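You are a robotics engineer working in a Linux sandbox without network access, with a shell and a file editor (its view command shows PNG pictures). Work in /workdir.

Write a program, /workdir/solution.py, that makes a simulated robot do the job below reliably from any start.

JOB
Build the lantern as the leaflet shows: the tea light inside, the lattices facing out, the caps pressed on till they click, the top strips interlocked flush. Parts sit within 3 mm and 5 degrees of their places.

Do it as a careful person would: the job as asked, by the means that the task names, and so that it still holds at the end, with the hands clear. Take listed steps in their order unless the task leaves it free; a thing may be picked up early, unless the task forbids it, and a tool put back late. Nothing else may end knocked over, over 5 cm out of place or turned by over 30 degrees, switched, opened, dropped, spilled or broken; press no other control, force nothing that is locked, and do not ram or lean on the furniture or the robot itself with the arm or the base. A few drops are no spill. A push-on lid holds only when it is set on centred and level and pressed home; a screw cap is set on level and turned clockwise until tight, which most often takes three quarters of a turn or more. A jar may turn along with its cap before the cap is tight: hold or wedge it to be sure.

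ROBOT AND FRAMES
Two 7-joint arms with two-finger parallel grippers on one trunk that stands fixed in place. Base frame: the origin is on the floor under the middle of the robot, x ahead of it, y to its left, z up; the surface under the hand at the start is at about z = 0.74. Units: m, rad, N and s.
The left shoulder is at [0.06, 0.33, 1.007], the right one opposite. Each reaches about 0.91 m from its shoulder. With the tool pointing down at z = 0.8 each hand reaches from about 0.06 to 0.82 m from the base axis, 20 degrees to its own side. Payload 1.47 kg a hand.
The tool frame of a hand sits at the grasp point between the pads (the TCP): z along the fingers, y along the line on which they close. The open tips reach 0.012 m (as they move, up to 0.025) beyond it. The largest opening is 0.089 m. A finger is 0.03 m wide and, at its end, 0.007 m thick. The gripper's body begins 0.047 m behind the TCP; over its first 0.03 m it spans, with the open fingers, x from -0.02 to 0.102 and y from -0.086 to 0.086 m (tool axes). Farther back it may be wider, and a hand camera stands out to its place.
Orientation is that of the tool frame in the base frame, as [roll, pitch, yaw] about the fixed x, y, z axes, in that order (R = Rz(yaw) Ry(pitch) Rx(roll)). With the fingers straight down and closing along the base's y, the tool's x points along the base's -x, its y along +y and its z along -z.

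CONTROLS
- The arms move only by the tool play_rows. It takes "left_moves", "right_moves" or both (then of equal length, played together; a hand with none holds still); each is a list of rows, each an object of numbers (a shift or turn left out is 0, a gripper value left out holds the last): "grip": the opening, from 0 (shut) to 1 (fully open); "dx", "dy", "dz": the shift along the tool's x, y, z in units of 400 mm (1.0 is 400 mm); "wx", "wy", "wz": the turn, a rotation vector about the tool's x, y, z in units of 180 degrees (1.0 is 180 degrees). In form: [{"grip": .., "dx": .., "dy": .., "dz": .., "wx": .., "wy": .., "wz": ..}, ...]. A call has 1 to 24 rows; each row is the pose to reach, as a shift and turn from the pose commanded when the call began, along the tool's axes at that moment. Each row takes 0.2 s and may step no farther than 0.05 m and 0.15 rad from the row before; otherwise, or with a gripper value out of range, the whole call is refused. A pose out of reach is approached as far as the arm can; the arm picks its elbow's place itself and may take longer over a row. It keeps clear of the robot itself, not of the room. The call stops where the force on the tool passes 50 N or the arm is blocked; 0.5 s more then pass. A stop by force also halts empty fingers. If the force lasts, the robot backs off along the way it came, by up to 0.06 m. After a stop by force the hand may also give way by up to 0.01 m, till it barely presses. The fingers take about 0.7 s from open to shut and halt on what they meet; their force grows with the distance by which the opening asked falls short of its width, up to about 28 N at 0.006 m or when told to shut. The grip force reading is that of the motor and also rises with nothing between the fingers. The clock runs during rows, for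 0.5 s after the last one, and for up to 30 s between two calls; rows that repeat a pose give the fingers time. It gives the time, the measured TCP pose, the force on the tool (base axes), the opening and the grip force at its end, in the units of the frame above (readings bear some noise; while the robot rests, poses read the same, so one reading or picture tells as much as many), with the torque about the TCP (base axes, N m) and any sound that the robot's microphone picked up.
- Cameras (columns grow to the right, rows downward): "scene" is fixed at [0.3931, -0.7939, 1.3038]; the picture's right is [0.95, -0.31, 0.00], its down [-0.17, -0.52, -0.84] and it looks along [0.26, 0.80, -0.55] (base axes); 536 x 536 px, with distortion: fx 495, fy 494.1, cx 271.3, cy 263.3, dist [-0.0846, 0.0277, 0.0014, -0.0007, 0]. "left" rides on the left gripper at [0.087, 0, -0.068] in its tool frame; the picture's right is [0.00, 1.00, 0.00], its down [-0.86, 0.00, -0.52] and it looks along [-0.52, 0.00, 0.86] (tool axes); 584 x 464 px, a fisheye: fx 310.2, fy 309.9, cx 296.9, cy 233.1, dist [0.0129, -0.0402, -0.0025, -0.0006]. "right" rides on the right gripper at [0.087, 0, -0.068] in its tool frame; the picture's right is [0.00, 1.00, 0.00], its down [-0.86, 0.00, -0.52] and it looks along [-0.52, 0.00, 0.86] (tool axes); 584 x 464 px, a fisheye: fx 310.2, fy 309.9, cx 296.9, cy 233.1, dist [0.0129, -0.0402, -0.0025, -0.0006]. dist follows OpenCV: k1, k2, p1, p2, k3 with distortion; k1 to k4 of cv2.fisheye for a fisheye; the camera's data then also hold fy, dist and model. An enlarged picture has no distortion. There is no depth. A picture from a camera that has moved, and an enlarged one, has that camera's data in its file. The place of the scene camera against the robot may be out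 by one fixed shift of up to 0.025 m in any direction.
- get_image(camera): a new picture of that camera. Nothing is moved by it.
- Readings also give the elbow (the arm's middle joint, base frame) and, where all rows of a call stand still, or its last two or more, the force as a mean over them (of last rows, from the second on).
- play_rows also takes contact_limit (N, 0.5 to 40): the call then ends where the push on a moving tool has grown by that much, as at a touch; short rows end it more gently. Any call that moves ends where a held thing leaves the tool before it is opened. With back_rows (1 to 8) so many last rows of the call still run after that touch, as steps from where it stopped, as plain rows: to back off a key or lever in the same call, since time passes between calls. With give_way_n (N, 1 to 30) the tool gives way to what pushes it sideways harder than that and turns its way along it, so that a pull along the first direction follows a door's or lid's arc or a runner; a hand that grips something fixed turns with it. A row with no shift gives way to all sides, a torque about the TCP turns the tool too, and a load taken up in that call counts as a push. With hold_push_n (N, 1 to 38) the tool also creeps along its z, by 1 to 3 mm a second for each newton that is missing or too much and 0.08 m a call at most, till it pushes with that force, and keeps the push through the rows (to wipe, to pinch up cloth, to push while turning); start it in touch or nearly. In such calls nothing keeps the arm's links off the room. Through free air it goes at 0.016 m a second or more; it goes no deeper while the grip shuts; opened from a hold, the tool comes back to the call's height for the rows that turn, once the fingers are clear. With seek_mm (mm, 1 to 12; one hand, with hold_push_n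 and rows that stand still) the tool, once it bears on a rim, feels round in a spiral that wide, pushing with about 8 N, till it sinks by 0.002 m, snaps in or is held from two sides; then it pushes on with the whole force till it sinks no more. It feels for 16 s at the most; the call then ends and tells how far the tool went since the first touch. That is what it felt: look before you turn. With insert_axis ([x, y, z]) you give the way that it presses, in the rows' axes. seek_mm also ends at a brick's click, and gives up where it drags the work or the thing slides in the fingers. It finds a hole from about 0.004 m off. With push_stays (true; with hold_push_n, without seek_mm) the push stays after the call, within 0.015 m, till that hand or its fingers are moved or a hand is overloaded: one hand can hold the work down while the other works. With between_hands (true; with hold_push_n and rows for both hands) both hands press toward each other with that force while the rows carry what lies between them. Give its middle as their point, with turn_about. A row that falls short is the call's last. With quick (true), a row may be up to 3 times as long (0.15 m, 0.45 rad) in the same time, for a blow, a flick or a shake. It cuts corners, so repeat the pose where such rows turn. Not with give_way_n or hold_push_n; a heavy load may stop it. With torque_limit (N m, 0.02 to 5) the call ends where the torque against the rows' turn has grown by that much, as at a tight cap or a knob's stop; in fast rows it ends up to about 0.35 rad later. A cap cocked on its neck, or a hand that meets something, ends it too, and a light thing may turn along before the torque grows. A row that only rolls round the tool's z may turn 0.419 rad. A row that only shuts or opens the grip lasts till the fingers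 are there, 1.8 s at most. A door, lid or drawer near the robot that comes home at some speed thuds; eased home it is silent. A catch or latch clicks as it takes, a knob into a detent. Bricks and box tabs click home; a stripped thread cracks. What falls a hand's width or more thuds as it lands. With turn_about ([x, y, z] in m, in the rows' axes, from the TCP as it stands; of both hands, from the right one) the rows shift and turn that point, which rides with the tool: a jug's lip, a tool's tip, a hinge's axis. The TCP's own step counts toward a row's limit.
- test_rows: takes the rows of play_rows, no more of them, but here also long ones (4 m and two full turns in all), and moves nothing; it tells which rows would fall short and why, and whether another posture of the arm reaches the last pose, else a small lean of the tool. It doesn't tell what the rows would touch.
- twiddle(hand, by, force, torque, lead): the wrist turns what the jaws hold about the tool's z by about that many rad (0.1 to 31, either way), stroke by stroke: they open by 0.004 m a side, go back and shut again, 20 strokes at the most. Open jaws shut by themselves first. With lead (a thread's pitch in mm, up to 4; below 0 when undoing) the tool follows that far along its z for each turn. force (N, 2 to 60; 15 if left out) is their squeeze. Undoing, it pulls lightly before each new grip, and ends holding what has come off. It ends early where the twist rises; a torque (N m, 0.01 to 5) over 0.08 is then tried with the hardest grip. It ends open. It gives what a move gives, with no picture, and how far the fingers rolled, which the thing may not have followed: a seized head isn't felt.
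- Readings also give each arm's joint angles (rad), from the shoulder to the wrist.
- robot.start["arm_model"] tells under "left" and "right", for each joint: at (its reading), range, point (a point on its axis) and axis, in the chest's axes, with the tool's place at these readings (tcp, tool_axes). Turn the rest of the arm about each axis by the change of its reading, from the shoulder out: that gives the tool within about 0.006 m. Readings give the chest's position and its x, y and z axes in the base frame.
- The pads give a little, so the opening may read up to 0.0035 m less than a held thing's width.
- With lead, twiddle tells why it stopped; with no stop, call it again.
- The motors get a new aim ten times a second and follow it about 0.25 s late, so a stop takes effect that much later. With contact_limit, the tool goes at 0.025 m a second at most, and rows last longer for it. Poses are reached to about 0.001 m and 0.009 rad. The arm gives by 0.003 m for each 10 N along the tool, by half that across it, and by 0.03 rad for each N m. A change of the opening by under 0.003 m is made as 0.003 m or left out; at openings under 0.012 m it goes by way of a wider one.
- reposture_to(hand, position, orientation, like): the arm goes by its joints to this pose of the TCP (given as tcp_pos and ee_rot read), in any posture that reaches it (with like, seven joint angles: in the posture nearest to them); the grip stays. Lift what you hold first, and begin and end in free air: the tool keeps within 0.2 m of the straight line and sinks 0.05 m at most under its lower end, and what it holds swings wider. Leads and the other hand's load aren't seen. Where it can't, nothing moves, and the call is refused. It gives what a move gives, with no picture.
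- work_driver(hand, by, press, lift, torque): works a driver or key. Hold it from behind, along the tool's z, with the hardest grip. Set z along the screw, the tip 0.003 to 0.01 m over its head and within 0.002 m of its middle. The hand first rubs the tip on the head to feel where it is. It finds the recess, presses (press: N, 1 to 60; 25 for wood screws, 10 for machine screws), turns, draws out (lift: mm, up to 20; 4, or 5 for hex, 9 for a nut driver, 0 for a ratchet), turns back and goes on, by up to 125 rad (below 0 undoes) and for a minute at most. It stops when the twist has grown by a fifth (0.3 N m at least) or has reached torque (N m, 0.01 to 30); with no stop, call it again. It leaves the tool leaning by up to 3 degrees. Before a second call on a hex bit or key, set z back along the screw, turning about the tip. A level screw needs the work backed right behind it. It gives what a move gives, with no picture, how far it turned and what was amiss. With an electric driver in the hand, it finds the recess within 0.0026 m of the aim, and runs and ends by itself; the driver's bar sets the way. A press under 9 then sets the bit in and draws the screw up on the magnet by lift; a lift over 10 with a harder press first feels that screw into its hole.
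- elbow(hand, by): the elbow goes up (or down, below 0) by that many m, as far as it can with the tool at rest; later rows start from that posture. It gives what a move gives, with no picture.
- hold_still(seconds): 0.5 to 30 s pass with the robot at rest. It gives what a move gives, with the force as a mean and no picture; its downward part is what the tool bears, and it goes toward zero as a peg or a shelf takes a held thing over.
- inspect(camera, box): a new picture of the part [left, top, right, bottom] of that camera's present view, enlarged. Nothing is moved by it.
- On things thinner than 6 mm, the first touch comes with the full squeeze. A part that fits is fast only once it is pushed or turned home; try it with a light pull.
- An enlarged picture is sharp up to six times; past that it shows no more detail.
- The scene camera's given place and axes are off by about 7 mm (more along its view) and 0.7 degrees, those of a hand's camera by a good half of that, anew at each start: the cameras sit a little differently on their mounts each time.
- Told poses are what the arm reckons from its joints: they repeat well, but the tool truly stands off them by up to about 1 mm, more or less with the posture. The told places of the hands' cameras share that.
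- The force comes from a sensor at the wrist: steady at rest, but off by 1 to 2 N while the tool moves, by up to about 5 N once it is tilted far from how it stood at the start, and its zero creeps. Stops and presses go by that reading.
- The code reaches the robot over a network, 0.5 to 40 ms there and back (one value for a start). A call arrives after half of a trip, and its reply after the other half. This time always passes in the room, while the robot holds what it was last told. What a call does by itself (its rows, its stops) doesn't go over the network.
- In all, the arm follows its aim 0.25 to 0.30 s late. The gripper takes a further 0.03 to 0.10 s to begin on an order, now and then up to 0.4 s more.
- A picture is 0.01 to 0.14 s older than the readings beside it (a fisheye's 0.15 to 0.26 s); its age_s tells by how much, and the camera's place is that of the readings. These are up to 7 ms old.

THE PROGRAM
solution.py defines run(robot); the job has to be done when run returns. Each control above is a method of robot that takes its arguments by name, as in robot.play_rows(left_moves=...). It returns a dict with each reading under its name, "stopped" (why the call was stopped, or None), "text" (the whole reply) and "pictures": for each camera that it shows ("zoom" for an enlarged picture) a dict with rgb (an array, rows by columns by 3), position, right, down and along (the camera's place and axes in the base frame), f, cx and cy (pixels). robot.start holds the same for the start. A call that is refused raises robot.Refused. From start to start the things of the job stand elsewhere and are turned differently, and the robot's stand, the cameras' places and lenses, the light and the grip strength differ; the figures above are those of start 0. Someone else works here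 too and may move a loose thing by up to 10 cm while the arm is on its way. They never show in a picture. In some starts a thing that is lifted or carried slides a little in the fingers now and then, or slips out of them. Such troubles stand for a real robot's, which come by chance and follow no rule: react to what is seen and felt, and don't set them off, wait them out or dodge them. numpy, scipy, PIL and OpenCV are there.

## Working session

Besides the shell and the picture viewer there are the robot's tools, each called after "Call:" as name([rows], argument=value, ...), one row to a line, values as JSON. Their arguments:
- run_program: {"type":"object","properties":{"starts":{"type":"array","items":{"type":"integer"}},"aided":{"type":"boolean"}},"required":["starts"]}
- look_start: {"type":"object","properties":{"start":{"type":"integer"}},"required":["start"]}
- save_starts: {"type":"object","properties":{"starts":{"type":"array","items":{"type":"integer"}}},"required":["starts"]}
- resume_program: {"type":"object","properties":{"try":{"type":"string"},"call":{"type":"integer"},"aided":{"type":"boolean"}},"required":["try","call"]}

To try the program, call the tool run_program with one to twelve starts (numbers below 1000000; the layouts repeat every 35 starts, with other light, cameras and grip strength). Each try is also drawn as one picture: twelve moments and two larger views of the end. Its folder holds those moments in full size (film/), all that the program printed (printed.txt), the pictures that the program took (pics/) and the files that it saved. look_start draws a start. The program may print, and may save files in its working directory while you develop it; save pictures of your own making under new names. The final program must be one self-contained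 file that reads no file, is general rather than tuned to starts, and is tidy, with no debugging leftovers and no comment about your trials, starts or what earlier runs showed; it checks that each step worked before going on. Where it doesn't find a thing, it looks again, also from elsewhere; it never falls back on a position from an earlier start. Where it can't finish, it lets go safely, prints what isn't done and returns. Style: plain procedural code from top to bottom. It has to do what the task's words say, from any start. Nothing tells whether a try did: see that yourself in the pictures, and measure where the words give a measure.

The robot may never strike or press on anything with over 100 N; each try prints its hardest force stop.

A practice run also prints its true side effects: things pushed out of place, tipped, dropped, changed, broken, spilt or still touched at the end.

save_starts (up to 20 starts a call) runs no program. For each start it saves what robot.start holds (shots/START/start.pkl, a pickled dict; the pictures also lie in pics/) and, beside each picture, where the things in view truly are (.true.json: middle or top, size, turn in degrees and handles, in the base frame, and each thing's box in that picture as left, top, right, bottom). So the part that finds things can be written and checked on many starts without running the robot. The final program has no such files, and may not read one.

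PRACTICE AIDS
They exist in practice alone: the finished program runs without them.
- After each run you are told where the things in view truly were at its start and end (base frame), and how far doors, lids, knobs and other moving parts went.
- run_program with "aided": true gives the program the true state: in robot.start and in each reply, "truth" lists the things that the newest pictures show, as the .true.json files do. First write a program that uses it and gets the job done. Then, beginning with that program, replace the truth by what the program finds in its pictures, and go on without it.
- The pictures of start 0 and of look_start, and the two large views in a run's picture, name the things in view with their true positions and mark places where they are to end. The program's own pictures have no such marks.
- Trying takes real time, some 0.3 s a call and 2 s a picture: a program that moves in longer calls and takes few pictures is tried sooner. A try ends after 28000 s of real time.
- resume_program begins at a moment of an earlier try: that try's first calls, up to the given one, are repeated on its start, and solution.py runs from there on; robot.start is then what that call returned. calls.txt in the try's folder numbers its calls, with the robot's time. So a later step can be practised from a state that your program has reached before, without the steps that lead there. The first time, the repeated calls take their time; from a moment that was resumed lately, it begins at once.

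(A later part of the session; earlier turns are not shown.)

```bash
cd /workdir && ls && wc -l src/*.py tmp/x_*.py && cat tmp/build.sh && cat tmp/x_main.py && cat tmp/x_trace.py tmp/x_log.py
```

```text
pics
runs
shots
solution.py
src
start0
tmp
   67 src/a_geom.py
  140 src/b_shapes.py
  167 src/c_fit.py
   94 src/d_arm.py
   71 src/e_map.py
  105 src/f_find.py
  164 src/g_move.py
  247 src/h_look.py
  119 src/i_plan.py
  386 src/j_work.py
   16 tmp/x_log.py
   33 tmp/x_main.py
   10 tmp/x_small.py
   15 tmp/x_survey.py
   32 tmp/x_trace.py
 1666 total
#!/bin/bash
# usage: build.sh [extra files appended]
cd /workdir; cat src/*.py "$@" > solution.py; python3 -c "import ast;ast.parse(open('solution.py').read())"

import pickle, time as _t
def snap(name):
    pickle.dump({k: v for k, v in cell.items() if k not in ("robot", "reading")}, open("snap_%04d.pkl" % len(LOG), "wb"))
    print("== call", len(LOG), name, "t=%.0f" % cell["reading"]["time_s"], "wall=%.0f" % (_t.time() - _T0))
_T0 = _t.time()
def attempt(step, *arguments):
    for _ in range(3):
        try:
            snap(step.__name__)
            return step(*arguments)
        except Trouble as t:
            print("TROUBLE", t, cell["reading"]["stopped"], cell["reading"].get("heard")); _b.print("trouble", len(LOG), t)
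            snap("trouble")
            for hand in list(cell["held"]): put_back(hand)
            if any(part.get("lost") for part in cell["parts"]): find_again()
    raise Trouble("gave up")
def run(robot):
    begin(robot)
    take_stock()
    try:
        attempt(set_base)
        for kind in SINK:
            while free_places(kind):
                attempt(fit_next, kind)
            if kind == "cap":
                for cap in of_kind("cap"): attempt(press_cap, cap)
        _b.print("DONE")
    except Trouble as t:
        print("END", t); _b.print("END", t)
        snap("end")
    for h in HANDS: park(h)
    call("get_image", camera="scene")

from PIL import Image as _Image
_N = [0]
def trace(picture, form, screens, guess, T, match, pivot):
    kind = next((k for k, v in SHAPES.items() if v is form), "lantern")
    pv = guess if pivot is None else pivot
    d = to_vector(inverse(pv) @ T @ inverse(guess) @ pv) / ([MM] * 3 + [DEG] * 3)
    if "n" not in picture:
        _N[0] += 1; picture["n"] = _N[0]; picture["k"] = 0
        picture["im"] = np.clip(picture["rgb"] * 1.3, 0, 255).astype(np.uint8)
    print("    #%d %s m=%.2f" % (picture["n"], kind.replace(" ", "_"), match), d)
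    p, n, w = visible_edges(picture, form, T, screens)
    col = [(255, 0, 0), (0, 255, 255), (255, 255, 0), (255, 0, 255), (0, 255, 0)][picture["k"] % 5]; picture["k"] += 1
    for u in (project(picture, apply(T, p)) if len(p) else []):
        cv2.circle(picture["im"], (int(u[0] * 16), int(u[1] * 16)), 12, col, -1, cv2.LINE_AA, 4)
    _Image.fromarray(picture["im"]).save("ov_%03d.jpg" % picture["n"], quality=88)
    FITS.append(dict(n=picture["n"], kind=kind, guess=guess, T=T, match=match, pivot=pivot, screens=screens))
    if picture["n"] not in PICS:
        PICS[picture["n"]] = {k: v for k, v in picture.items() if k not in ("im", "edge_maps", "tints", "rgb")}
        PICS[picture["n"]]["png"] = cv2.imencode(".jpg", picture["rgb"], [cv2.IMWRITE_JPEG_QUALITY, 96])[1]
FITS, PICS = [], {}
import builtins as _b
_LOGF = open("trace.txt", "w")
def print(*a):
    _b.print(*a, file=_LOGF, flush=True)
_run0 = run
def run(robot):
    import pickle
    try: _run0(robot)
    finally:
        pickle.dump((FITS, PICS), open("fits.pkl", "wb"))
        print("WALL", {k: round(v) for k, v in WALL.items()})

import pickle, time as _time
LOG, WALL = [], {}
class Spy:
    def __init__(self, robot): self._r = robot; self.start = robot.start; self.Refused = robot.Refused
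    def __getattr__(self, name):
        def f(**a):
            t = _time.time(); r = getattr(self._r, name)(**a); WALL[name] = WALL.get(name, 0) + _time.time() - t
            q = {k: v for k, v in r.items() if k != 'pictures'}
            LOG.append((name, a, q)); return r
        return f
_run = run
def run(robot):
    np.set_printoptions(precision=2, suppress=True, linewidth=170)
    try: _run(Spy(robot))
    finally: pickle.dump(LOG, open('log.pkl', 'wb'))
```

```bash
cd /workdir && cat src/a_geom.py src/b_shapes.py src/c_fit.py src/d_arm.py
```

```text
import itertools

import cv2
import numpy as np
from scipy import ndimage
from scipy.optimize import least_squares
from scipy.spatial.transform import Rotation

MM = 0.001
DEG = np.pi / 180
UP = np.array([0.0, 0.0, 1.0])


# ---------------------------------------------------------------- poses (4 x 4 matrices)

def pose(position=(0, 0, 0), rotation=None):
    T = np.eye(4)
    T[:3, 3] = position
    if rotation is not None:
        T[:3, :3] = rotation
    return T


def turn(vector):
    return Rotation.from_rotvec(vector).as_matrix()


def level(x, y, z, yaw=0.0):
    return pose((x, y, z), turn(UP * yaw))


def inverse(T):
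    return pose(-T[:3, :3].T @ T[:3, 3], T[:3, :3].T)


def apply(T, points):
    return np.asarray(points) @ T[:3, :3].T + T[:3, 3]


def shifted(T, shift):
    moved = np.array(T)
    moved[..., :3, 3] += shift
    return moved


def from_vector(v):
    return pose(v[:3], turn(v[3:]))


def to_vector(T):
    return np.r_[T[:3, 3], Rotation.from_matrix(T[:3, :3]).as_rotvec()]


def yaw_of(T):
    return np.arctan2(T[1, 0] - T[0, 1], T[0, 0] + T[1, 1])


def wrap(angle, period=2 * np.pi):
    return (angle + period / 2) % period - period / 2


def unit(v):
    return v / (np.linalg.norm(v, axis=-1, keepdims=True) + 1e-12)


def dot(a, b):
    return (a * b).sum(-1)


# ---------------------------------------------------------------- the kit's parts
# A shape has sample points on its edges (to match with pictures) and boxes (its solid).
# Its origin is the middle of the face that it rests on, with z up. Drawings are in mm.

def outline(half_x, half_y, corner=0.0, at=(0, 0)):
    """A rectangle, anticlockwise, with its corners cut."""
    x, y, c = half_x, half_y, corner
    points = [(x, y), (-x, y), (-x, -y), (x, -y)]
    if c:
        points = [(x, y - c), (x - c, y), (c - x, y), (-x, y - c), (-x, c - y), (c - x, -y), (x - c, -y), (x, c - y)]
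    return np.array(points, float) + at


def circle(radius, at=(0, 0)):
    a = np.arange(32) * np.pi / 16
    return radius * np.c_[np.cos(a), np.sin(a)] + at


def loft(rings, rounding=0.0, hole=False, rims=(True, True), sides=True):
    """Convex edges (start, end, two face normals, rounding) of a solid or hole through (outline, z) rings."""
    P = np.array([np.c_[ring, np.full(len(ring), z)] for ring, z in rings])
    if hole:
        P = P[:, ::-1]
    Q = np.roll(P, -1, axis=1)
    walls = unit(np.cross(Q[:-1] - P[:-1] + Q[1:] - P[1:], P[1:] - P[:-1]))
    lid = np.broadcast_to(UP, P[:1].shape)
    faces = np.concatenate([-lid, walls, lid])
    edges = []
    for k in range(len(P)):
        if (k > 0 or rims[0]) and (k < len(P) - 1 or rims[1]):
            edges += zip(P[k], Q[k], faces[k + 1], faces[k])
        if sides and k < len(P) - 1:
            edges += zip(P[k], P[k + 1], np.roll(walls[k], 1, axis=0), walls[k])
    return [(a, b, m, n, rounding) for a, b, m, n in edges if np.cross(m, n) @ (b - a) > 1e-6]


def prism(ring, low, high, rounding=0.0, **how):
    return loft([(ring, low), (ring, high)], rounding, **how)


def lathe(profile, **how):
    return loft([(circle(radius), z) for radius, z in profile], **how)


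def box(x0, x1, y0, y1, z0, z1):
    """A box as its pose and half sizes."""
    low, high = np.array([x0, y0, z0]) * MM, np.array([x1, y1, z1]) * MM
    return pose((low + high) / 2), np.abs(high - low) / 2


def round_boxes(radius, low, high):
    """Boxes that fill an upright cylinder from inside."""
    T, half = box(-0.92 * radius, 0.92 * radius, -0.38 * radius, 0.38 * radius, low, high)
    return [(level(0, 0, 0, k * np.pi / 4) @ T, half) for k in range(4)]


def placed(T, boxes, grow=0.0):
    return [(T @ B, half + grow) for B, half in boxes]


def shape(edges, boxes, spacing, axes=np.eye(3)):
    rows = []
    for a, b, m, n, rounding in edges:
        length = np.linalg.norm(b - a)
        count = max(1, int(length / spacing))
        for f in (np.arange(count) + 0.5) / count:
            rows.append((axes @ (a + f * (b - a)) * MM, axes @ (b - a) / length, axes @ m, axes @ n,
                         rounding * MM, length / count / spacing))
    names = ("points", "tangents", "normals_a", "normals_b", "rounding", "weights")
    return dict(zip(names, map(np.array, zip(*rows))), boxes=boxes)


CORNERS = [(55, 55), (-55, 55), (-55, -55), (55, -55)]


def base_shape():
    edges = prism(outline(74, 74, 3), 0, 22, 1.0)
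    edges += prism(circle(20), 16, 22, hole=True, rims=(False, True), sides=False)
    for at in CORNERS:
        edges += prism(outline(7.4, 7.4, at=at), 6, 22, 0.7, hole=True, rims=(False, True))
    return shape(edges, [box(-74, 74, -74, 74, 0, 22)], 2.5)


def light_shape():
    edges = lathe([(19, 0), (19, 17.5), (17.5, 19)])
    edges += lathe([(3, 19), (4.5, 26), (3.5, 33), (0.5, 40)], rims=(False, False))
    return shape(edges, round_boxes(19, 0, 19) + round_boxes(4, 19, 38), 2.0)


def post_shape():
    """It rests on its shoulder; the grooves face +x and +y."""
    g, d = 3.7, 6
    section = np.array([(11, -11), (11, -g), (d, -g), (d, g), (11, g), (11, 11), (g, 11), (g, d), (-g, d),
                        (-g, 11), (-11, 11), (-11, -11)], float)
    edges = prism(section, 0, 125, 0.6) + prism(outline(7, 7), -13, 0, 0.8, rims=(True, False))
    edges += lathe([(5, 125), (5, 148), (3, 150)], rims=(False, True))
    boxes = [box(-11, d, -11, d, 0, 125), box(d, 11, -11, -g, 0, 125), box(-11, -g, d, 11, 0, 125),
             box(g, 11, g, 11, 0, 125), box(-7, 7, -7, 7, -13, 0)]
    return shape(edges, boxes + round_boxes(5, 125, 150), 2.5)


def panel_shape():
    """Its lattice faces -y."""
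    return shape(prism(outline(48.5, 3, 0.9), 0, 124, 0.8), [box(-48.5, 48.5, -3, 3, 0, 124)], 2.5)


def frame_shape():
    side = [(42, -42)]
    for y in (-21, 21):
        side += [(42, y - 4.4), (56.5, y - 4.4), (56.5, y + 4.4), (42, y + 4.4)]
    inner = np.concatenate([np.array(side, float) @ turn(UP * k * np.pi / 2)[:2, :2].T for k in range(4)])
    edges = prism(outline(70, 70, 3), 0, 14, 0.8) + prism(inner, 6, 14, 0.8, hole=True, rims=(False, True))
    edges += prism(outline(42, 42), 0, 6, 0.8, hole=True, rims=(True, False))
    for at in CORNERS:
        edges += prism(circle(5.7, at), 0, 14, hole=True, rims=(False, True), sides=False)
    boxes = []
    for k in range(4):
        boxes += placed(level(0, 0, 0, k * np.pi / 2), [box(42, 70, -70, 70, 0, 14)])
    return shape(edges, boxes, 2.5)


def cap_shape():
    edges = lathe([(10, 0), (10, 11.5), (9.6, 13.6), (8.6, 15.5), (7, 17), (5, 18.2), (2.6, 18.9), (0.3, 19.2)], rims=(True, False))
    return shape(edges, round_boxes(10, 0, 14) + round_boxes(6, 14, 18), 1.5)


def strip_shape(notches_up):
    side = [(56, -8), (56, 8)]
    for x in (21, -21):
        side += [(x + 4.3, 8), (x + 4.3, 0), (x - 4.3, 0), (x - 4.3, 8)]
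    side = np.array(side + [(-56, 8), (-56, -8)], float) * (1 if notches_up else -1) + (0, 8)
    kept = (0, 8) if notches_up else (8, 16)
    boxes = [box(-56, 56, -4, 4, *kept)] + [box(a, b, -4, 4, 0, 16) for a, b in ((-56, -25.3), (-16.7, 16.7), (25.3, 56))]
    return shape(prism(side, -4, 4, 1.0), boxes, 2.0, turn((np.pi / 2, 0, 0)))


SHAPES = {"base": base_shape(), "light": light_shape(), "post": post_shape(), "panel": panel_shape(),
          "frame": frame_shape(), "cap": cap_shape(), "lower strip": strip_shape(True), "upper strip": strip_shape(False)}


# ---------------------------------------------------------------- fitting a shape to a picture

def told_camera(picture):
    axes = np.c_[picture["right"], picture["down"], picture["along"]]
    return pose(picture["position"], Rotation.from_matrix(axes).as_matrix())


def pixels(picture, local):
    """Where points, given in the camera's axes, show in the picture."""
    x, y, z = local[..., 0], local[..., 1], local[..., 2]
    if picture.get("model") == "fisheye":
        radius = np.hypot(x, y) + 1e-9
        angle = np.minimum(np.arctan2(radius, z), 1.2)
        scale = angle * (1 + sum(k * angle ** (2 * i + 2) for i, k in enumerate(picture["dist"]))) / radius
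    else:
        scale = 1 / np.maximum(z, 1e-3)
    return np.stack([picture["cx"] + picture["f"] * x * scale,
                     picture["cy"] + picture.get("fy", picture["f"]) * y * scale], axis=-1)


def project(picture, points):
    return pixels(picture, apply(inverse(picture["camera"]), points))


def inside(picture, uv, border=3):
    rows, columns = picture["rgb"].shape[:2]
    return (uv[..., 0] > border) & (uv[..., 0] < columns - border) & (uv[..., 1] > border) & (uv[..., 1] < rows - border)


def hidden(eye, points, boxes):
    """Which of the points lie behind one of the boxes, seen from the eye."""
    result = np.zeros(len(points), bool)
    for T, half in boxes:
        origin = (eye - T[:3, 3]) @ T[:3, :3]
        rays = (points - eye) @ T[:3, :3] + 1e-12
        a, b = (-half - origin) / rays, (half - origin) / rays
        enter, leave = np.minimum(a, b).max(axis=1), np.maximum(a, b).min(axis=1)
        result |= (enter < leave) & (enter < 1) & (leave > 0)
    return result


def visible_edges(picture, form, T, screens):
    """The shape's edge points that show in the picture: places (own axes), pixel normals and weights."""
    eye = apply(inverse(T), picture["camera"][:3, 3])
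    a, b, tangents, rounding = form["normals_a"], form["normals_b"], form["tangents"], form["rounding"][:, None]
    sight = unit(eye - form["points"])
    facing_a, facing_b, bend = (a * sight).sum(1), (b * sight).sum(1), (a * b).sum(1)
    contour = (facing_a > 0) != (facing_b > 0)
    crease = (facing_a > 0) & (facing_b > 0) & (bend < 0.6)
    across = np.cross(tangents, sight)
    outward = unit(across) * np.sign((across * (a + b)).sum(1))[:, None]
    points = form["points"] + rounding * (np.where(contour[:, None], outward, unit(a + b)) - (a + b) / (1 + bend[:, None]))
    keep = np.flatnonzero((contour | crease) & (np.linalg.norm(across, axis=1) > 0.15))
    keep = keep[inside(picture, project(picture, apply(T, points[keep])))]
    keep = keep[~hidden(eye, points[keep], placed(np.eye(4), form["boxes"], -0.75 * MM) + placed(inverse(T), screens))]
    along = project(picture, apply(T, points[keep] + tangents[keep] * MM)) - project(picture, apply(T, points[keep]))
    weights = form["weights"] * np.linalg.norm(across, axis=1) * np.where(contour, 1.0, 0.6)
    return points[keep], unit(along[:, ::-1] * (1, -1)), weights[keep]


def edge_strength(gradient, brightness):
    contrast = gradient / (brightness + 25)
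    return contrast ** 2 / (contrast ** 2 + 0.035 ** 2)


def edge_maps(picture):
    """How strong an edge runs through each pixel, for eight directions, blurred widely and narrowly."""
    if "edge_maps" not in picture:
        image = cv2.GaussianBlur(picture["rgb"].astype(np.float32), (0, 0), 1.1)
        gx, gy = cv2.Sobel(image, -1, 1, 0, scale=1 / 8), cv2.Sobel(image, -1, 0, 1, scale=1 / 8)
        xx, xy, yy = (gx * gx).mean(2), (gx * gy).mean(2), (gy * gy).mean(2)
        strength = edge_strength(np.sqrt(xx + yy) / 1.5, image.mean(2))
        maps = []
        for angle in np.arange(8) * np.pi / 8:
            c, s = float(np.cos(angle)), float(np.sin(angle))
            maps.append(strength * ((c * c * xx + 2 * c * s * xy + s * s * yy) / (xx + yy + 1e-6)) ** 4)
        picture["edge_maps"] = [np.array([cv2.GaussianBlur(m, (0, 0), blur) for m in maps]) for blur in (3.5, 1.2)]
    return picture["edge_maps"]


def edge_slopes(picture, points, normals, pivot):
    """By how many pixels each edge point moves along its normal for a unit shift or turn in the axes of pivot."""
    local = apply(inverse(pivot), points)
    uv = project(picture, points)
    return np.array([dot(project(picture, apply(pivot @ from_vector(d), local)) - uv, normals) for d in np.eye(6) * 1e-5]).T / 1e-5


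def telling(slopes, weights, spread):
    """Weights (their sum is 1) that give the few edges which alone fix some direction their due."""
    scaled = slopes * spread * np.sqrt(weights)[:, None] / 8
    leverage = dot(scaled @ np.linalg.inv(scaled.T @ scaled + np.eye(6)), scaled)
    return (weights / weights.sum() + leverage / leverage.sum()) / 2


def search_pose(picture, form, T, pivot, spread, screens):
    """The best match among many poses round T; spread is their deviation in the axes of pivot."""
    points, normals, weights = visible_edges(picture, form, T, screens)
    if len(points) < 8:
        return T
    weights = telling(edge_slopes(picture, apply(T, points), normals, pivot), weights, spread)
    some, counts = np.unique(np.searchsorted(np.cumsum(weights), (np.arange(260) + 0.5) / 260), return_counts=True)
    points = apply(inverse(pivot) @ T, points[some])
    directions = np.round(np.arctan2(normals[some, 1], normals[some, 0]) * 8 / np.pi).astype(int) % 8
    to_camera = inverse(picture["camera"]) @ pivot

    def best(draws, maps, count):
        moves = draws * spread
        moved = points @ Rotation.from_rotvec(moves[:, 3:]).as_matrix().transpose(0, 2, 1) + moves[:, None, :3]
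        uv = pixels(picture, apply(to_camera, moved))
        at = np.clip(np.round(uv).astype(int), 0, np.array(maps.shape[:0:-1]) - 1)
        scores = (maps[directions, at[..., 1], at[..., 0]] * inside(picture, uv)) @ counts
        return draws[np.argsort(-scores * (1 - 0.005 * dot(draws, draws)))[:count]]

    random = np.random.default_rng(0)
    wide, narrow = edge_maps(picture)
    draws = best(random.normal(size=(5000, 6)) * random.uniform(0.3, 1.3, (5000, 1)), wide, 60)
    for scale, maps, count in ((0.3, wide, 40), (0.15, narrow, 25), (0.06, narrow, 10), (0.03, narrow, 1)):
        draws = best(np.r_[draws, np.repeat(draws, 30, axis=0) + scale * random.normal(size=(30 * len(draws), 6))], maps, count)
    return pivot @ from_vector(draws[0] * spread) @ inverse(pivot) @ T


def edge_peaks(picture, uv, normals):
    """The edges that cross each point's normal: their offsets in pixels and their strengths."""
    steps = np.arange(-8, 8.1, 0.5)
    image = cv2.GaussianBlur(picture["rgb"].astype(np.float32), (0, 0), 0.7)
    profile = 0
    for side in (-2, -1, 0, 1, 2):
        at = (uv + side * normals[:, ::-1] * (1, -1))[:, None] + steps[:, None] * normals[:, None]
        profile += cv2.remap(image, at.astype(np.float32), None, cv2.INTER_CUBIC, borderMode=cv2.BORDER_REPLICATE) / 5
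    slope = np.sqrt(((profile[:, 3:] - profile[:, :-3]) ** 2).mean(2)) / 1.5
    before, here, after = slope[:, :-2], slope[:, 1:-1], slope[:, 2:]
    peak = (here > before) & (here >= after)
    offsets = steps[2:-3] + 0.25 + peak * 0.25 * (after - before) / (2 * here - before - after + 1e-9)
    strengths = edge_strength(here, profile[:, 2:-3].mean(2)) * peak
    return offsets, strengths * np.sqrt(here / (here.max(axis=1, keepdims=True) + 1e-9))


def edges_found(picture, points, normals):
    """For each edge point, how surely the picture shows an edge there (0 to 1)."""
    offsets, strengths = edge_peaks(picture, project(picture, points), normals)
    return np.minimum((strengths * (abs(offsets) < 1.6)).max(axis=1) / 0.4, 1)


def fit_shape(picture, form, guess, spread, screens=(), pivot=None, search=True):
    """Move a shape onto its edges in the picture. Returns its pose and the share of its edges that were found.
    spread: how far off the guess may be, in mm and degrees, in its own axes or those of pivot."""
    pivot = guess if pivot is None else pivot
    spread = np.array(spread) * ([MM] * 3 + [DEG] * 3)
    T = search_pose(picture, form, guess, pivot, spread, screens) if search else guess
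    for widths in ((2.5, 2.0, 1.6, 1.3), (1.6, 1.3, 1.0, 1.0), (1.0, 0.9, 0.8, 0.8)):
        points, normals, weights = visible_edges(picture, form, T, screens)
        if len(points) < 8:
            return T, 0.0
        slopes = edge_slopes(picture, apply(T, points), normals, pivot)
        offsets, strengths = edge_peaks(picture, project(picture, apply(T, points)), normals)
        so_far, step = to_vector(inverse(pivot) @ T @ inverse(guess) @ pivot), np.zeros(6)
        for width in widths:
            pull = strengths * np.exp(-0.5 * ((offsets - (slopes @ step)[:, None]) / width) ** 2)
            total = pull.sum(1)
            trust = weights * total / (total + 0.15) / (2.0 * width) ** 2
            aims = (pull * offsets).sum(1) / (total + 1e-9)
            step = np.linalg.solve(slopes.T @ (slopes * trust[:, None]) + np.diag(spread ** -2),
                                   slopes.T @ (trust * aims) - so_far / spread ** 2)
        T = pivot @ from_vector(step) @ inverse(pivot) @ T
    return T, edges_found(picture, apply(T, points), normals) @ telling(slopes, weights, spread)


# ---------------------------------------------------------------- the arms

HANDS = ("left", "right")
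DOWN = np.diag([-1.0, 1.0, -1.0])
FULL_OPENING = 0.0888
UPPER_ARM, FOREARM, FOREARM_BEND, WRIST_OFFSET, WRIST_TO_TCP = 0.2977, 0.351, 0.2225, 0.0763, 0.2467

# What is known of the robot and the table; filled in by begin() and kept up to date as the work goes on.
cell = {}


class Trouble(Exception):
    """A step did not work out."""


def call(name, **arguments):
    reply = getattr(cell["robot"], name)(**arguments)
    if "left_tcp_pos" in reply:
        cell["reading"] = reply
    cell["snaps"] += str(reply.get("heard")).count("snap")
    return reply


def tool(hand):
    reading = cell["reading"]
    return pose(reading[hand + "_tcp_pos"], Rotation.from_euler("xyz", reading[hand + "_ee_rot"]).as_matrix())


def opening(hand):
    return cell["reading"][hand + "_width"]


def aim(position, yaw, lean=(0.0, 0.0)):
    """A tool pose: fingers down, turned by yaw, then leant so that they point along lean (rad) as well."""
    return pose(position, turn((lean[1], -lean[0], 0)) @ turn(UP * yaw) @ DOWN)


def yaw_and_lean(hand, T):
    """The reverse of aim(). The yaw is counted so that the wrist's stop is never crossed between two poses."""
    fingers = T[:3, 2]
    lean = unit(fingers[:2]) * np.arccos(np.clip(-fingers[2], -1, 1))
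    yaw = yaw_of(turn((-lean[1], lean[0], 0)) @ T[:3, :3] @ DOWN)
    out = T[:3, 3] - WRIST_TO_TCP * fingers - cell["shoulder"][hand]
    bearing = np.arctan2(out[1], out[0])
    return bearing + (yaw - bearing) % (2 * np.pi), lean


def wrist_places(hand, poses):
    """For tool poses: the middle of the wrist, and the way from there to the tool's axis."""
    fingers = poses[..., :3, 2]
    out = poses[..., :3, 3] - WRIST_TO_TCP * fingers - cell["shoulder"][hand]
    across = unit(out - dot(out, fingers)[..., None] * fingers)
    return cell["shoulder"][hand] + out - WRIST_OFFSET * across, across


def ease(hand, poses):
    """How far the arm is from its limits at these tool poses: below 0 is too near them, 1 or more is comfortable."""
    wrist, across = wrist_places(hand, poses)
    out = wrist - cell["shoulder"][hand]
    stretch = np.linalg.norm(out, axis=-1)
    at_wrist = np.arccos(np.clip((FOREARM ** 2 + stretch ** 2 - UPPER_ARM ** 2) / (2 * FOREARM * stretch), -1, 1))
    slope = np.arctan2(dot(out, across), dot(out, poses[..., :3, 2])) - at_wrist
    roll_room = np.arccos(np.clip(-dot(poses[..., :3, 0], across), -1, 1))
    return np.min([(0.642 - stretch) / 0.06, (stretch - 0.2) / 0.06, (slope - FOREARM_BEND - 0.15) / 0.4,
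                   (roll_room - 0.75) / 0.5, (wrist[..., 0] - 0.17) / 0.06], axis=0)


def between(hand, start, end, step=0.04, swing=0.12):
    """Poses from start (left out) to end, in steps of at most that length and turn."""
    (yaw0, lean0), (yaw1, lean1) = yaw_and_lean(hand, start), yaw_and_lean(hand, end)
    shift = end[:3, 3] - start[:3, 3]
    count = max(1, int(np.ceil(max(np.linalg.norm(shift) / step, (abs(yaw1 - yaw0) + np.linalg.norm(lean1 - lean0)) / swing))))
    return [aim(start[:3, 3] + f * shift, yaw0 + f * (yaw1 - yaw0), lean0 + f * (lean1 - lean0))
            for f in np.arange(1, count + 1) / count]


def play(hand, poses, width=None, **options):
    """Send the tool through the poses and keep track of its commanded pose. Returns why it was stopped, or None."""
    for first in range(0, len(poses), 24):
        chunk, start = poses[first:first + 24], cell["command"][hand]
        steps = [to_vector(inverse(start) @ T) / ([0.4] * 3 + [np.pi] * 3) for T in chunk]
        rows = [dict(zip(("dx", "dy", "dz", "wx", "wy", "wz"), step.tolist())) for step in steps]
        if width is not None:
            rows[0]["grip"] = float(np.clip(width / FULL_OPENING, 0, 1))
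        stopped = call("play_rows", **{hand + "_moves": rows}, **options)["stopped"]
        cell["command"][hand] = chunk[-1]
        if stopped:
            way = unit(chunk[-1][:3, 3] - start[:3, 3])
            on_line = shifted(start, way * dot(tool(hand)[:3, 3] - start[:3, 3], way))
            cell["command"][hand] = on_line if "line" in stopped else tool(hand)
            return stopped
    return None
```

```bash
cd /workdir && cat src/e_map.py src/f_find.py src/g_move.py
```

```text
# ---------------------------------------------------------------- the table, seen from above

MAP_CORNER, MAP_STEP, MAP_SIZE = np.array([0.2, -0.75]), 2 * MM, (450, 800)


def map_points(z, every=1):
    """The places of the map's cells; rows go along x, columns along y."""
    cells = np.moveaxis(np.mgrid[:MAP_SIZE[0]:every, :MAP_SIZE[1]:every], 0, -1)
    return np.dstack([MAP_CORNER + cells * MAP_STEP, np.full(cells.shape[:2], z)])


def tints(picture):
    """Per pixel: how much redder it is than the green table top, and how surely it shows that top (above 0: it does)."""
    if "tints" not in picture:
        image = cv2.GaussianBlur(picture["rgb"].astype(np.float32), (0, 0), 0.8)
        logs = np.log(image + 8)
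        red, blue = logs[..., 0] - logs[..., 1], logs[..., 2] - logs[..., 1]
        lit = image[..., 1] > 36
        green = lit & (red < -0.04) & (blue < -0.03) & (red + blue < -0.15)
        if green.any():
            red, blue = red - np.median(red[green]), blue - np.median(blue[green])
        bare = np.minimum(0.065 - 0.5 * (red + blue), 0.19 - red)
        picture["tints"] = np.dstack([red, np.where(lit, bare, -0.05)]).astype(np.float32)
    return picture["tints"]


def from_above(picture, image, points, outside):
    uv = project(picture, points).astype(np.float32)
    return cv2.remap(image, uv, None, cv2.INTER_LINEAR, borderMode=cv2.BORDER_CONSTANT, borderValue=(outside,) * 3)


def calibrate(pictures, table):
    """Find how a hand's camera really sits on its mount, and the table's height: they are right
    when the mottle of the table top agrees between all the pictures."""
    count = len(pictures)
    prior = np.zeros((6 * count + 1,) * 2)
    prior[:-1, :-1] = (np.kron(np.ones((count, count)), np.diag([4 * MM] * 3 + [0.007] * 3) ** 2)
                       + np.kron(np.eye(count), np.diag([0.3 * MM] * 3 + [0.001] * 3) ** 2))
    prior[-1, -1] = (10 * MM) ** 2
    state = np.zeros(6 * count + 1)
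    for blur in (3.0, 3.0, 2.0, 2.0, 1.2, 1.2, 1.0, 1.0):
        points = map_points(table + state[-1], 2)
        mottles, weights = [], []
        for k, picture in enumerate(pictures):
            picture["camera"] = told_camera(picture) @ from_vector(state[6 * k:6 * k + 6])
            red, bare = np.moveaxis(from_above(picture, cv2.GaussianBlur(tints(picture), (0, 0), 1), points, -1), -1, 0)
            steep = unit(picture["camera"][:3, 3] - points)[..., 2] > 0.55
            good = ndimage.binary_erosion((bare > 0.015) & steep, iterations=2).astype(float)
            fine, coarse = (ndimage.gaussian_filter(red * good, s) / (ndimage.gaussian_filter(good, s) + 1e-6) for s in (blur, 3 * blur))
            mottles.append(fine - coarse)
            weights.append(ndimage.binary_erosion(good, iterations=int(2 * blur) + 1))
        mottles, weights = np.array(mottles), np.array(weights, float)
        shares = weights / np.maximum(weights.sum(0), 1)
        slope_x, slope_y = ((shares * g).sum(0) for g in np.gradient(mottles, 2 * MAP_STEP, axis=(1, 2)))
        errors = (mottles - (shares * mottles).sum(0)) * weights
        normal, gradient, mean = np.zeros_like(prior), np.zeros_like(state), np.zeros((*slope_x.shape, len(state)), np.float32)
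        for k, picture in enumerate(pictures):
            rays, axes = points - picture["camera"][:3, 3], picture["camera"][:3, :3]
            slope = np.dstack([slope_x, slope_y, -(slope_x * rays[..., 0] + slope_y * rays[..., 1]) / rays[..., 2]])
            change = np.dstack([-slope @ axes, -np.cross(rays, slope) @ axes, slope[..., 2]]) * weights[k][..., None]
            own = np.r_[6 * k:6 * k + 6, len(state) - 1]
            normal[np.ix_(own, own)] += np.tensordot(change, change, ((0, 1), (0, 1)))
            gradient[own] += np.tensordot(errors[k], change, 2)
            mean[..., own] += change * np.sqrt(shares[k])[..., None]
        mean = mean.reshape(-1, len(state)).astype(float)
        variance = 10 * blur ** 2 * (errors ** 2).sum() / weights.sum()
        state -= np.linalg.solve((normal - mean.T @ mean) / variance + np.linalg.inv(prior),
                                 gradient / variance + np.linalg.solve(prior, state))
    return from_vector(state[:-1].reshape(count, 6).mean(0)), table + state[-1]


# Footprints in mm: half length, half width (None if round) and half the opening.
FOOTPRINTS = {"leaflet": (96, 211, 0), "panel rack": (113, 62, 0), "post rack": (122, 23, 0), "base": (74, 74, 0),
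              "frame": (70, 70, 42), "light": (19, None, 0), "lower strip": (56, 4, 0), "cap": (10, None, 0)}


def occupancy(pictures, z):
    """A map at that height: 1 where no picture shows bare table through the cell, -1 where one does."""
    points = map_points(z)
    bare = np.max([from_above(picture, tints(picture)[..., 1], points, -1) for picture in pictures], axis=0)
    return np.clip((0.022 - bare) / 0.02, -1, 1).astype(np.float32)


def table_area(occupied):
    """The cells of the green top."""
    labels, _ = ndimage.label(ndimage.binary_opening(occupied < 0, iterations=2))
    largest = labels == np.argmax(np.bincount(labels.ravel())[1:]) + 1
    hull = cv2.convexHull(cv2.findNonZero(largest.astype(np.uint8)))
    return ndimage.binary_erosion(cv2.fillConvexPoly(np.zeros(MAP_SIZE, np.uint8), hull, 1), border_value=1)


def outside_by(footprint, x, y):
    """How far points lie outside a footprint (half length, half width or None if round, half opening), in mm."""
    length, width, hole = footprint
    distance = np.hypot(x, y) - length if width is None else np.maximum(abs(x) - length, abs(y) - width)
    return np.maximum(distance, hole - np.maximum(abs(x), abs(y))) if hole else distance


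def footprint_cells(footprint, T, margin):
    local = apply(inverse(T), map_points(T[2, 3])) / MM
    return outside_by(footprint, local[..., 0], local[..., 1]) < margin


def match_footprint(occupied, footprint):
    """The best place for a footprint in the map: its score (1 at most) and its pose on the table."""
    reach = int((np.hypot(footprint[0], footprint[1] or 0) + 10) * MM / MAP_STEP)
    x, y = np.mgrid[-reach:reach + 1, -reach:reach + 1] * MAP_STEP / MM
    period = np.pi / 2 if footprint[0] == footprint[1] else np.pi

    def best_at(yaw):
        distance = outside_by(footprint, x * np.cos(yaw) + y * np.sin(yaw), y * np.cos(yaw) - x * np.sin(yaw))
        solid, rim = np.clip(-distance / 2, 0, 1), np.clip(np.minimum(distance, 9 - distance) / 2, 0, 1)
        scores = cv2.filter2D(occupied, -1, (solid / solid.sum() - rim / rim.sum()) / 2, borderType=cv2.BORDER_CONSTANT)
        at = np.unravel_index(np.argmax(scores), scores.shape)
        return scores[at], yaw, at

    score, yaw, at = best_at(0.0)
    if footprint[1] is not None:
        score, yaw, at = max(best_at(a) for a in np.arange(0, period, 3 * DEG))
        score, yaw, at = max(best_at(yaw + a * DEG) for a in (-1.5, -0.75, 0, 0.75, 1.5))
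    return score, level(*(MAP_CORNER + np.array(at) * MAP_STEP), cell["table"], wrap(yaw, period))


def take_footprint(occupied, name, least):
    """Find one such thing in the map and strike it out there. Returns its pose, or None."""
    score, T = match_footprint(occupied, FOOTPRINTS[name])
    if score < least:
        return None
    occupied[footprint_cells(FOOTPRINTS[name], T, 4) & (occupied > -0.5)] = 0
    return T


def take_strangers(occupied, pictures):
    """Boxes round the broad things that are left in the map, as high as the pictures allow them to be."""
    labels, count = ndimage.label(ndimage.binary_opening(occupied > 0, np.ones((11, 11))))
    boxes = []
    for cells in (labels == k + 1 for k in range(count)):
        if cells.sum() * (MAP_STEP / MM) ** 2 < 2500:
            continue
        cells = ndimage.binary_dilation(cells, np.ones((3, 3)), iterations=15, mask=occupied > 0)
        points, height = map_points(cell["table"])[cells][::7], 0.02
        while height < 0.3 and np.mean(np.max([from_above(picture, tints(picture)[..., 1], (points + UP * height)[None], -1)
                                               for picture in pictures], axis=0) < 0.02) > 0.04:
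            height += 0.02
        middle, size, angle = cv2.minAreaRect(points[:, :2].astype(np.float32))
        boxes.append((level(*middle, cell["table"] + height / 2, angle * DEG), np.r_[np.array(size) / 2 + 0.01, height / 2]))
        occupied[ndimage.binary_dilation(cells, iterations=2)] = 0
    return boxes


def leaflet_boxes(T):
    """The leaflet leans back from the front edge of its footprint."""
    sheet = T @ pose((-0.095, 0, 0), turn((0, 30 * DEG, 0)))
    return placed(sheet, [box(-4, 60, -212, 212, 0, 300)]) + placed(T, [box(-20, 97, -212, 212, 0, 120)])


def find_things(pictures):
    """Find the kit's parts, its racks and whatever else stands on the table."""
    occupied = occupancy(pictures, cell["table"] + 7 * MM)
    cell["area"] = table_area(occupied)
    occupied *= cell["area"]
    found = {name: take_footprint(occupied, name, 0.55) for name in ("leaflet", "panel rack", "base", "frame", "post rack")}
    fixtures, parts = take_strangers(occupied, pictures), []
    if found["leaflet"] is not None:
        fixtures += leaflet_boxes(found["leaflet"])
    for kind, pitch, height, yaw in (("post", 65, 17, 0.0), ("panel", 60, 4, -np.pi / 2)):
        if found[kind + " rack"] is not None:
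            length, width, _ = FOOTPRINTS[kind + " rack"]
            fixtures += placed(found[kind + " rack"], [box(-length, length, -width, width, 0, 17)])
            parts += [(kind, found[kind + " rack"] @ level((k - 1.5) * pitch * MM, 0, height * MM, yaw)) for k in range(4)]
    parts += [(kind, found[kind]) for kind in ("base", "frame")]
    for kind, count in (("light", 1), ("lower strip", 4), ("cap", 4)):
        parts += [(kind, take_footprint(occupied, kind, 0.62)) for _ in range(count)]
    return [dict(kind=kind, pose=T) for kind, T in parts if T is not None], fixtures


# ---------------------------------------------------------------- moving without touching

def tip_reach(width):
    """How far the finger tips stand beyond the TCP at this opening."""
    return 0.0253 - 0.055 + np.sqrt(0.055 ** 2 - (width / 2 - 0.0095) ** 2)


def gripper_boxes(width):
    w, tip = width / 2 / MM, tip_reach(width) / MM
    boxes = [box(-22, 22, -52, 52, -80, -47), box(-38, 38, -52, 52, -150, -80), box(-58, -35, -20, 20, -120, -80),
             box(76, 106, -16, 16, -95, -58), box(35, 100, -15, 15, -125, -80), box(-50, 50, -50, 50, -300, -150)]
    for s in (1, -1):
        boxes += [box(-15, 15, s * w, s * (w + 7), tip - 38, tip), box(-11, 11, s * w, s * (w + 15), tip - 50, tip - 8),
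                  box(-11, 11, s * w, s * (w + 30), tip - 60, tip - 33), box(-11, 11, s * w, s * (w + 48), -85, tip - 48)]
    return boxes


def solid(part):
    return placed(part["pose"], SHAPES[part["kind"]]["boxes"])


def obstacles(*spared):
    """The boxes of all that stands on the table, and of the table itself."""
    boxes = [(level(0.8, 0, cell["table"] - 0.05), np.array([0.55, 1.5, 0.05]))] + cell["fixtures"]
    for part in cell["parts"]:
        if not part.get("lost") and not any(part is other for other in spared):
            boxes += solid(part)
    return boxes


def gaps(poses, boxes, others):
    """For each pose, how far the boxes that ride with it stay from the other boxes (0.03 m at most)."""
    A, a = np.asarray(poses)[:, None] @ np.array([T for T, _ in boxes]), np.array([half for _, half in boxes])
    B, b = np.array([T for T, _ in others]), np.array([half for _, half in others])
    middles = np.einsum("mji,nkmj->nkmi", B[:, :3, :3], A[:, :, None, :3, 3] - B[:, :3, 3])
    rough = np.linalg.norm(np.maximum(abs(middles) - b, 0), axis=-1) - np.linalg.norm(a, axis=1)[:, None]
    n, k, m = np.nonzero(rough < 0.03)
    own = A[n, k, :3, :3].transpose(0, 2, 1) @ B[m, :3, :3]
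    crossed = unit(np.cross(np.eye(3)[:, None], own[:, None])).reshape(-1, 9, 3)
    axes = np.concatenate([np.broadcast_to(np.eye(3), own.shape), own, crossed], axis=1)
    apart = abs(dot(axes, middles[n, k, m, None])) - dot(abs(axes), b[m, None]) - dot(abs(axes @ own.transpose(0, 2, 1)), a[k, None])
    result = np.full(len(A), 0.03)
    np.minimum.at(result, n, np.where(dot(axes, axes) > 0.5, apart, -1).max(axis=1, initial=-1))
    return result


def room(hand, poses, width, others, load=()):
    """The clearance of the hand, its load and its wrist at each pose."""
    poses = np.asarray(poses)
    wrists = shifted(np.broadcast_to(np.eye(4), poses.shape), wrist_places(hand, poses)[0])
    return np.minimum(gaps(poses, gripper_boxes(width) + list(load), others), gaps(wrists, [box(*[-55, 55] * 3)], others))


def find_way(hand, start, goal, width, others, load):
    """Poses to pass on the way to the goal (the last of them), or None."""
    ends = np.array([start, goal])
    end_room, end_ease = room(hand, ends, width, others, load), ease(hand, ends)

    def free(stops, slack):
        poses = np.array([T for a, b in zip([start] + stops, stops) for T in between(hand, a, b, 0.012, 0.07)])
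        if ease(hand, poses).min() < min(0.05, end_ease.min() - 0.02):
            return False
        from_ends = np.linalg.norm(poses[:, None, :3, 3] - ends[:, :3, 3], axis=-1)
        least = np.maximum(end_room - slack, np.minimum(end_room - 0.001, 0.0015))
        needed = np.minimum(0.018, (least + 0.2 * np.maximum(from_ends - 0.03 - 5 * slack, 0)).min(axis=1))
        return all((room(hand, poses[k::4], width, others, load) > needed[k::4]).all() for k in range(min(4, len(poses))))

    def raised(T, height, spread):
        yaw, lean = yaw_and_lean(hand, T)
        inward = unit((cell["shoulder"][hand] - T[:3, 3]) * (1, 1, 0))
        place = np.r_[T[:2, 3], max(height, T[2, 3])] + spread * (0.1 * random.random() * inward + random.normal(0, 0.03, 3))
        return aim(place, yaw, lean * (1 - spread * random.random()) - spread * 0.4 * random.random() * inward[:2])

    random = np.random.default_rng(0)
    lowest = min(start[2, 3], goal[2, 3])
    ways = [[goal]] + [[raised(start, z, 0), raised(goal, z, 0), goal] for z in np.arange(lowest + 0.03, 1.15, 0.03)]
    ways += [[raised(start, z, spread), raised(goal, z, spread), goal]
             for spread in np.linspace(0.1, 1.5, 150) for z in [random.uniform(lowest, 1.17)]]
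    return next((stops for slack in (0.001, 0.004, 0.012) for stops in ways if free(stops, slack)), None)


def load_of(hand):
    held = cell["held"].get(hand)
    return placed(held["grip"], SHAPES[held["kind"]]["boxes"]) if held else []


def go(hand, goal, width=None):
    """Take the hand to the goal through free air. Returns whether it got there."""
    start, held = cell["command"][hand], cell["held"].get(hand)
    stops = find_way(hand, start, goal, max(opening(hand), width or 0), obstacles(held), load_of(hand))
    if stops is None:
        raise Trouble("no free way for the %s hand" % hand)
    stopped = play(hand, [T for a, b in zip([start] + stops, stops) for T in between(hand, a, b) + [b]], width)
    miss = to_vector(inverse(cell["command"][hand]) @ tool(hand))
    astray = np.linalg.norm(miss[:3]) > 0.008 or np.linalg.norm(miss[3:]) > 0.04
    cell["command"][hand] = cell["command"][hand] @ from_vector(miss * (1 if astray else 0.4))
    check_hold(hand)
    return not stopped and not astray


def winding(hand):
    """How far the shoulder's first joint is turned from the middle of its range."""
    return abs(cell["reading"][hand + "_joint angles"][0])


def park(hand):
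    """Take the hand out to the side, and unwind its shoulder there if need be."""
    T = PARKED[hand]
    if np.linalg.norm(tool(hand) - T) > 0.1:
        go(hand, T)
    if winding(hand) > 1.0 or np.linalg.norm(tool(hand) - T) > 0.1:
        print("  unwind", hand, cell["reading"][hand + "_joint angles"])
        side = 1 if hand == "left" else -1
        call("reposture_to", hand=hand, position=T[:3, 3].tolist(), orientation=Rotation.from_matrix(T[:3, :3]).as_euler("xyz").tolist(),
             like=[0, -0.4, 0.65 * side, 1.9, 0.25 * side, 1.55, 0])
        cell["command"][hand] = tool(hand)
        print("  now", cell["reading"][hand + "_joint angles"], cell["reading"]["time_s"])
        check_hold(hand)


def travel(hand, goal, width=None):
    """Take the hand to the goal, with the other one out of the way."""
    park(HANDS[hand == "left"])
    for again in (False, True):
        if again or winding(hand) > 1.6:
            park(hand)
        if go(hand, goal, width):
            return
    raise Trouble("the %s hand does not get there" % hand)


def nudge(hand, change):
    """Move the hand a little, by a shift and turn in the base frame."""
    goal = change @ cell["command"][hand]
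    play(hand, between(hand, cell["command"][hand], goal, 0.012, 0.05) + [goal])
    check_hold(hand)


def feel(hand, shift, force, step=0.005):
    """Go straight on by the shift, in steps that long, and stop at a touch of that force. Returns whether there was one."""
    count = int(np.linalg.norm(shift) / step) + 1
    stopped = play(hand, [shifted(cell["command"][hand], shift * (k + 1) / count) for k in range(count)], contact_limit=force)
    check_hold(hand)
    return bool(stopped)


def set_opening(hand, width):
    play(hand, [cell["command"][hand]], width)


def check_hold(hand):
    """Keep track of the held part, and notice if it has left the fingers."""
    part = cell["held"].get(hand)
    if part:
        part["pose"] = tool(hand) @ part["grip"]
        if opening(hand) < part["thickness"] - 4 * MM or "held thing" in (cell["reading"]["stopped"] or ""):
            del cell["held"][hand]
            part["lost"] = True
            raise Trouble("the %s is not in the fingers" % part["kind"])


PARKED = {"left": aim((0.33, 0.6, 1.12), np.pi + 0.7), "right": aim((0.33, -0.6, 1.12), np.pi - 0.7)}
```

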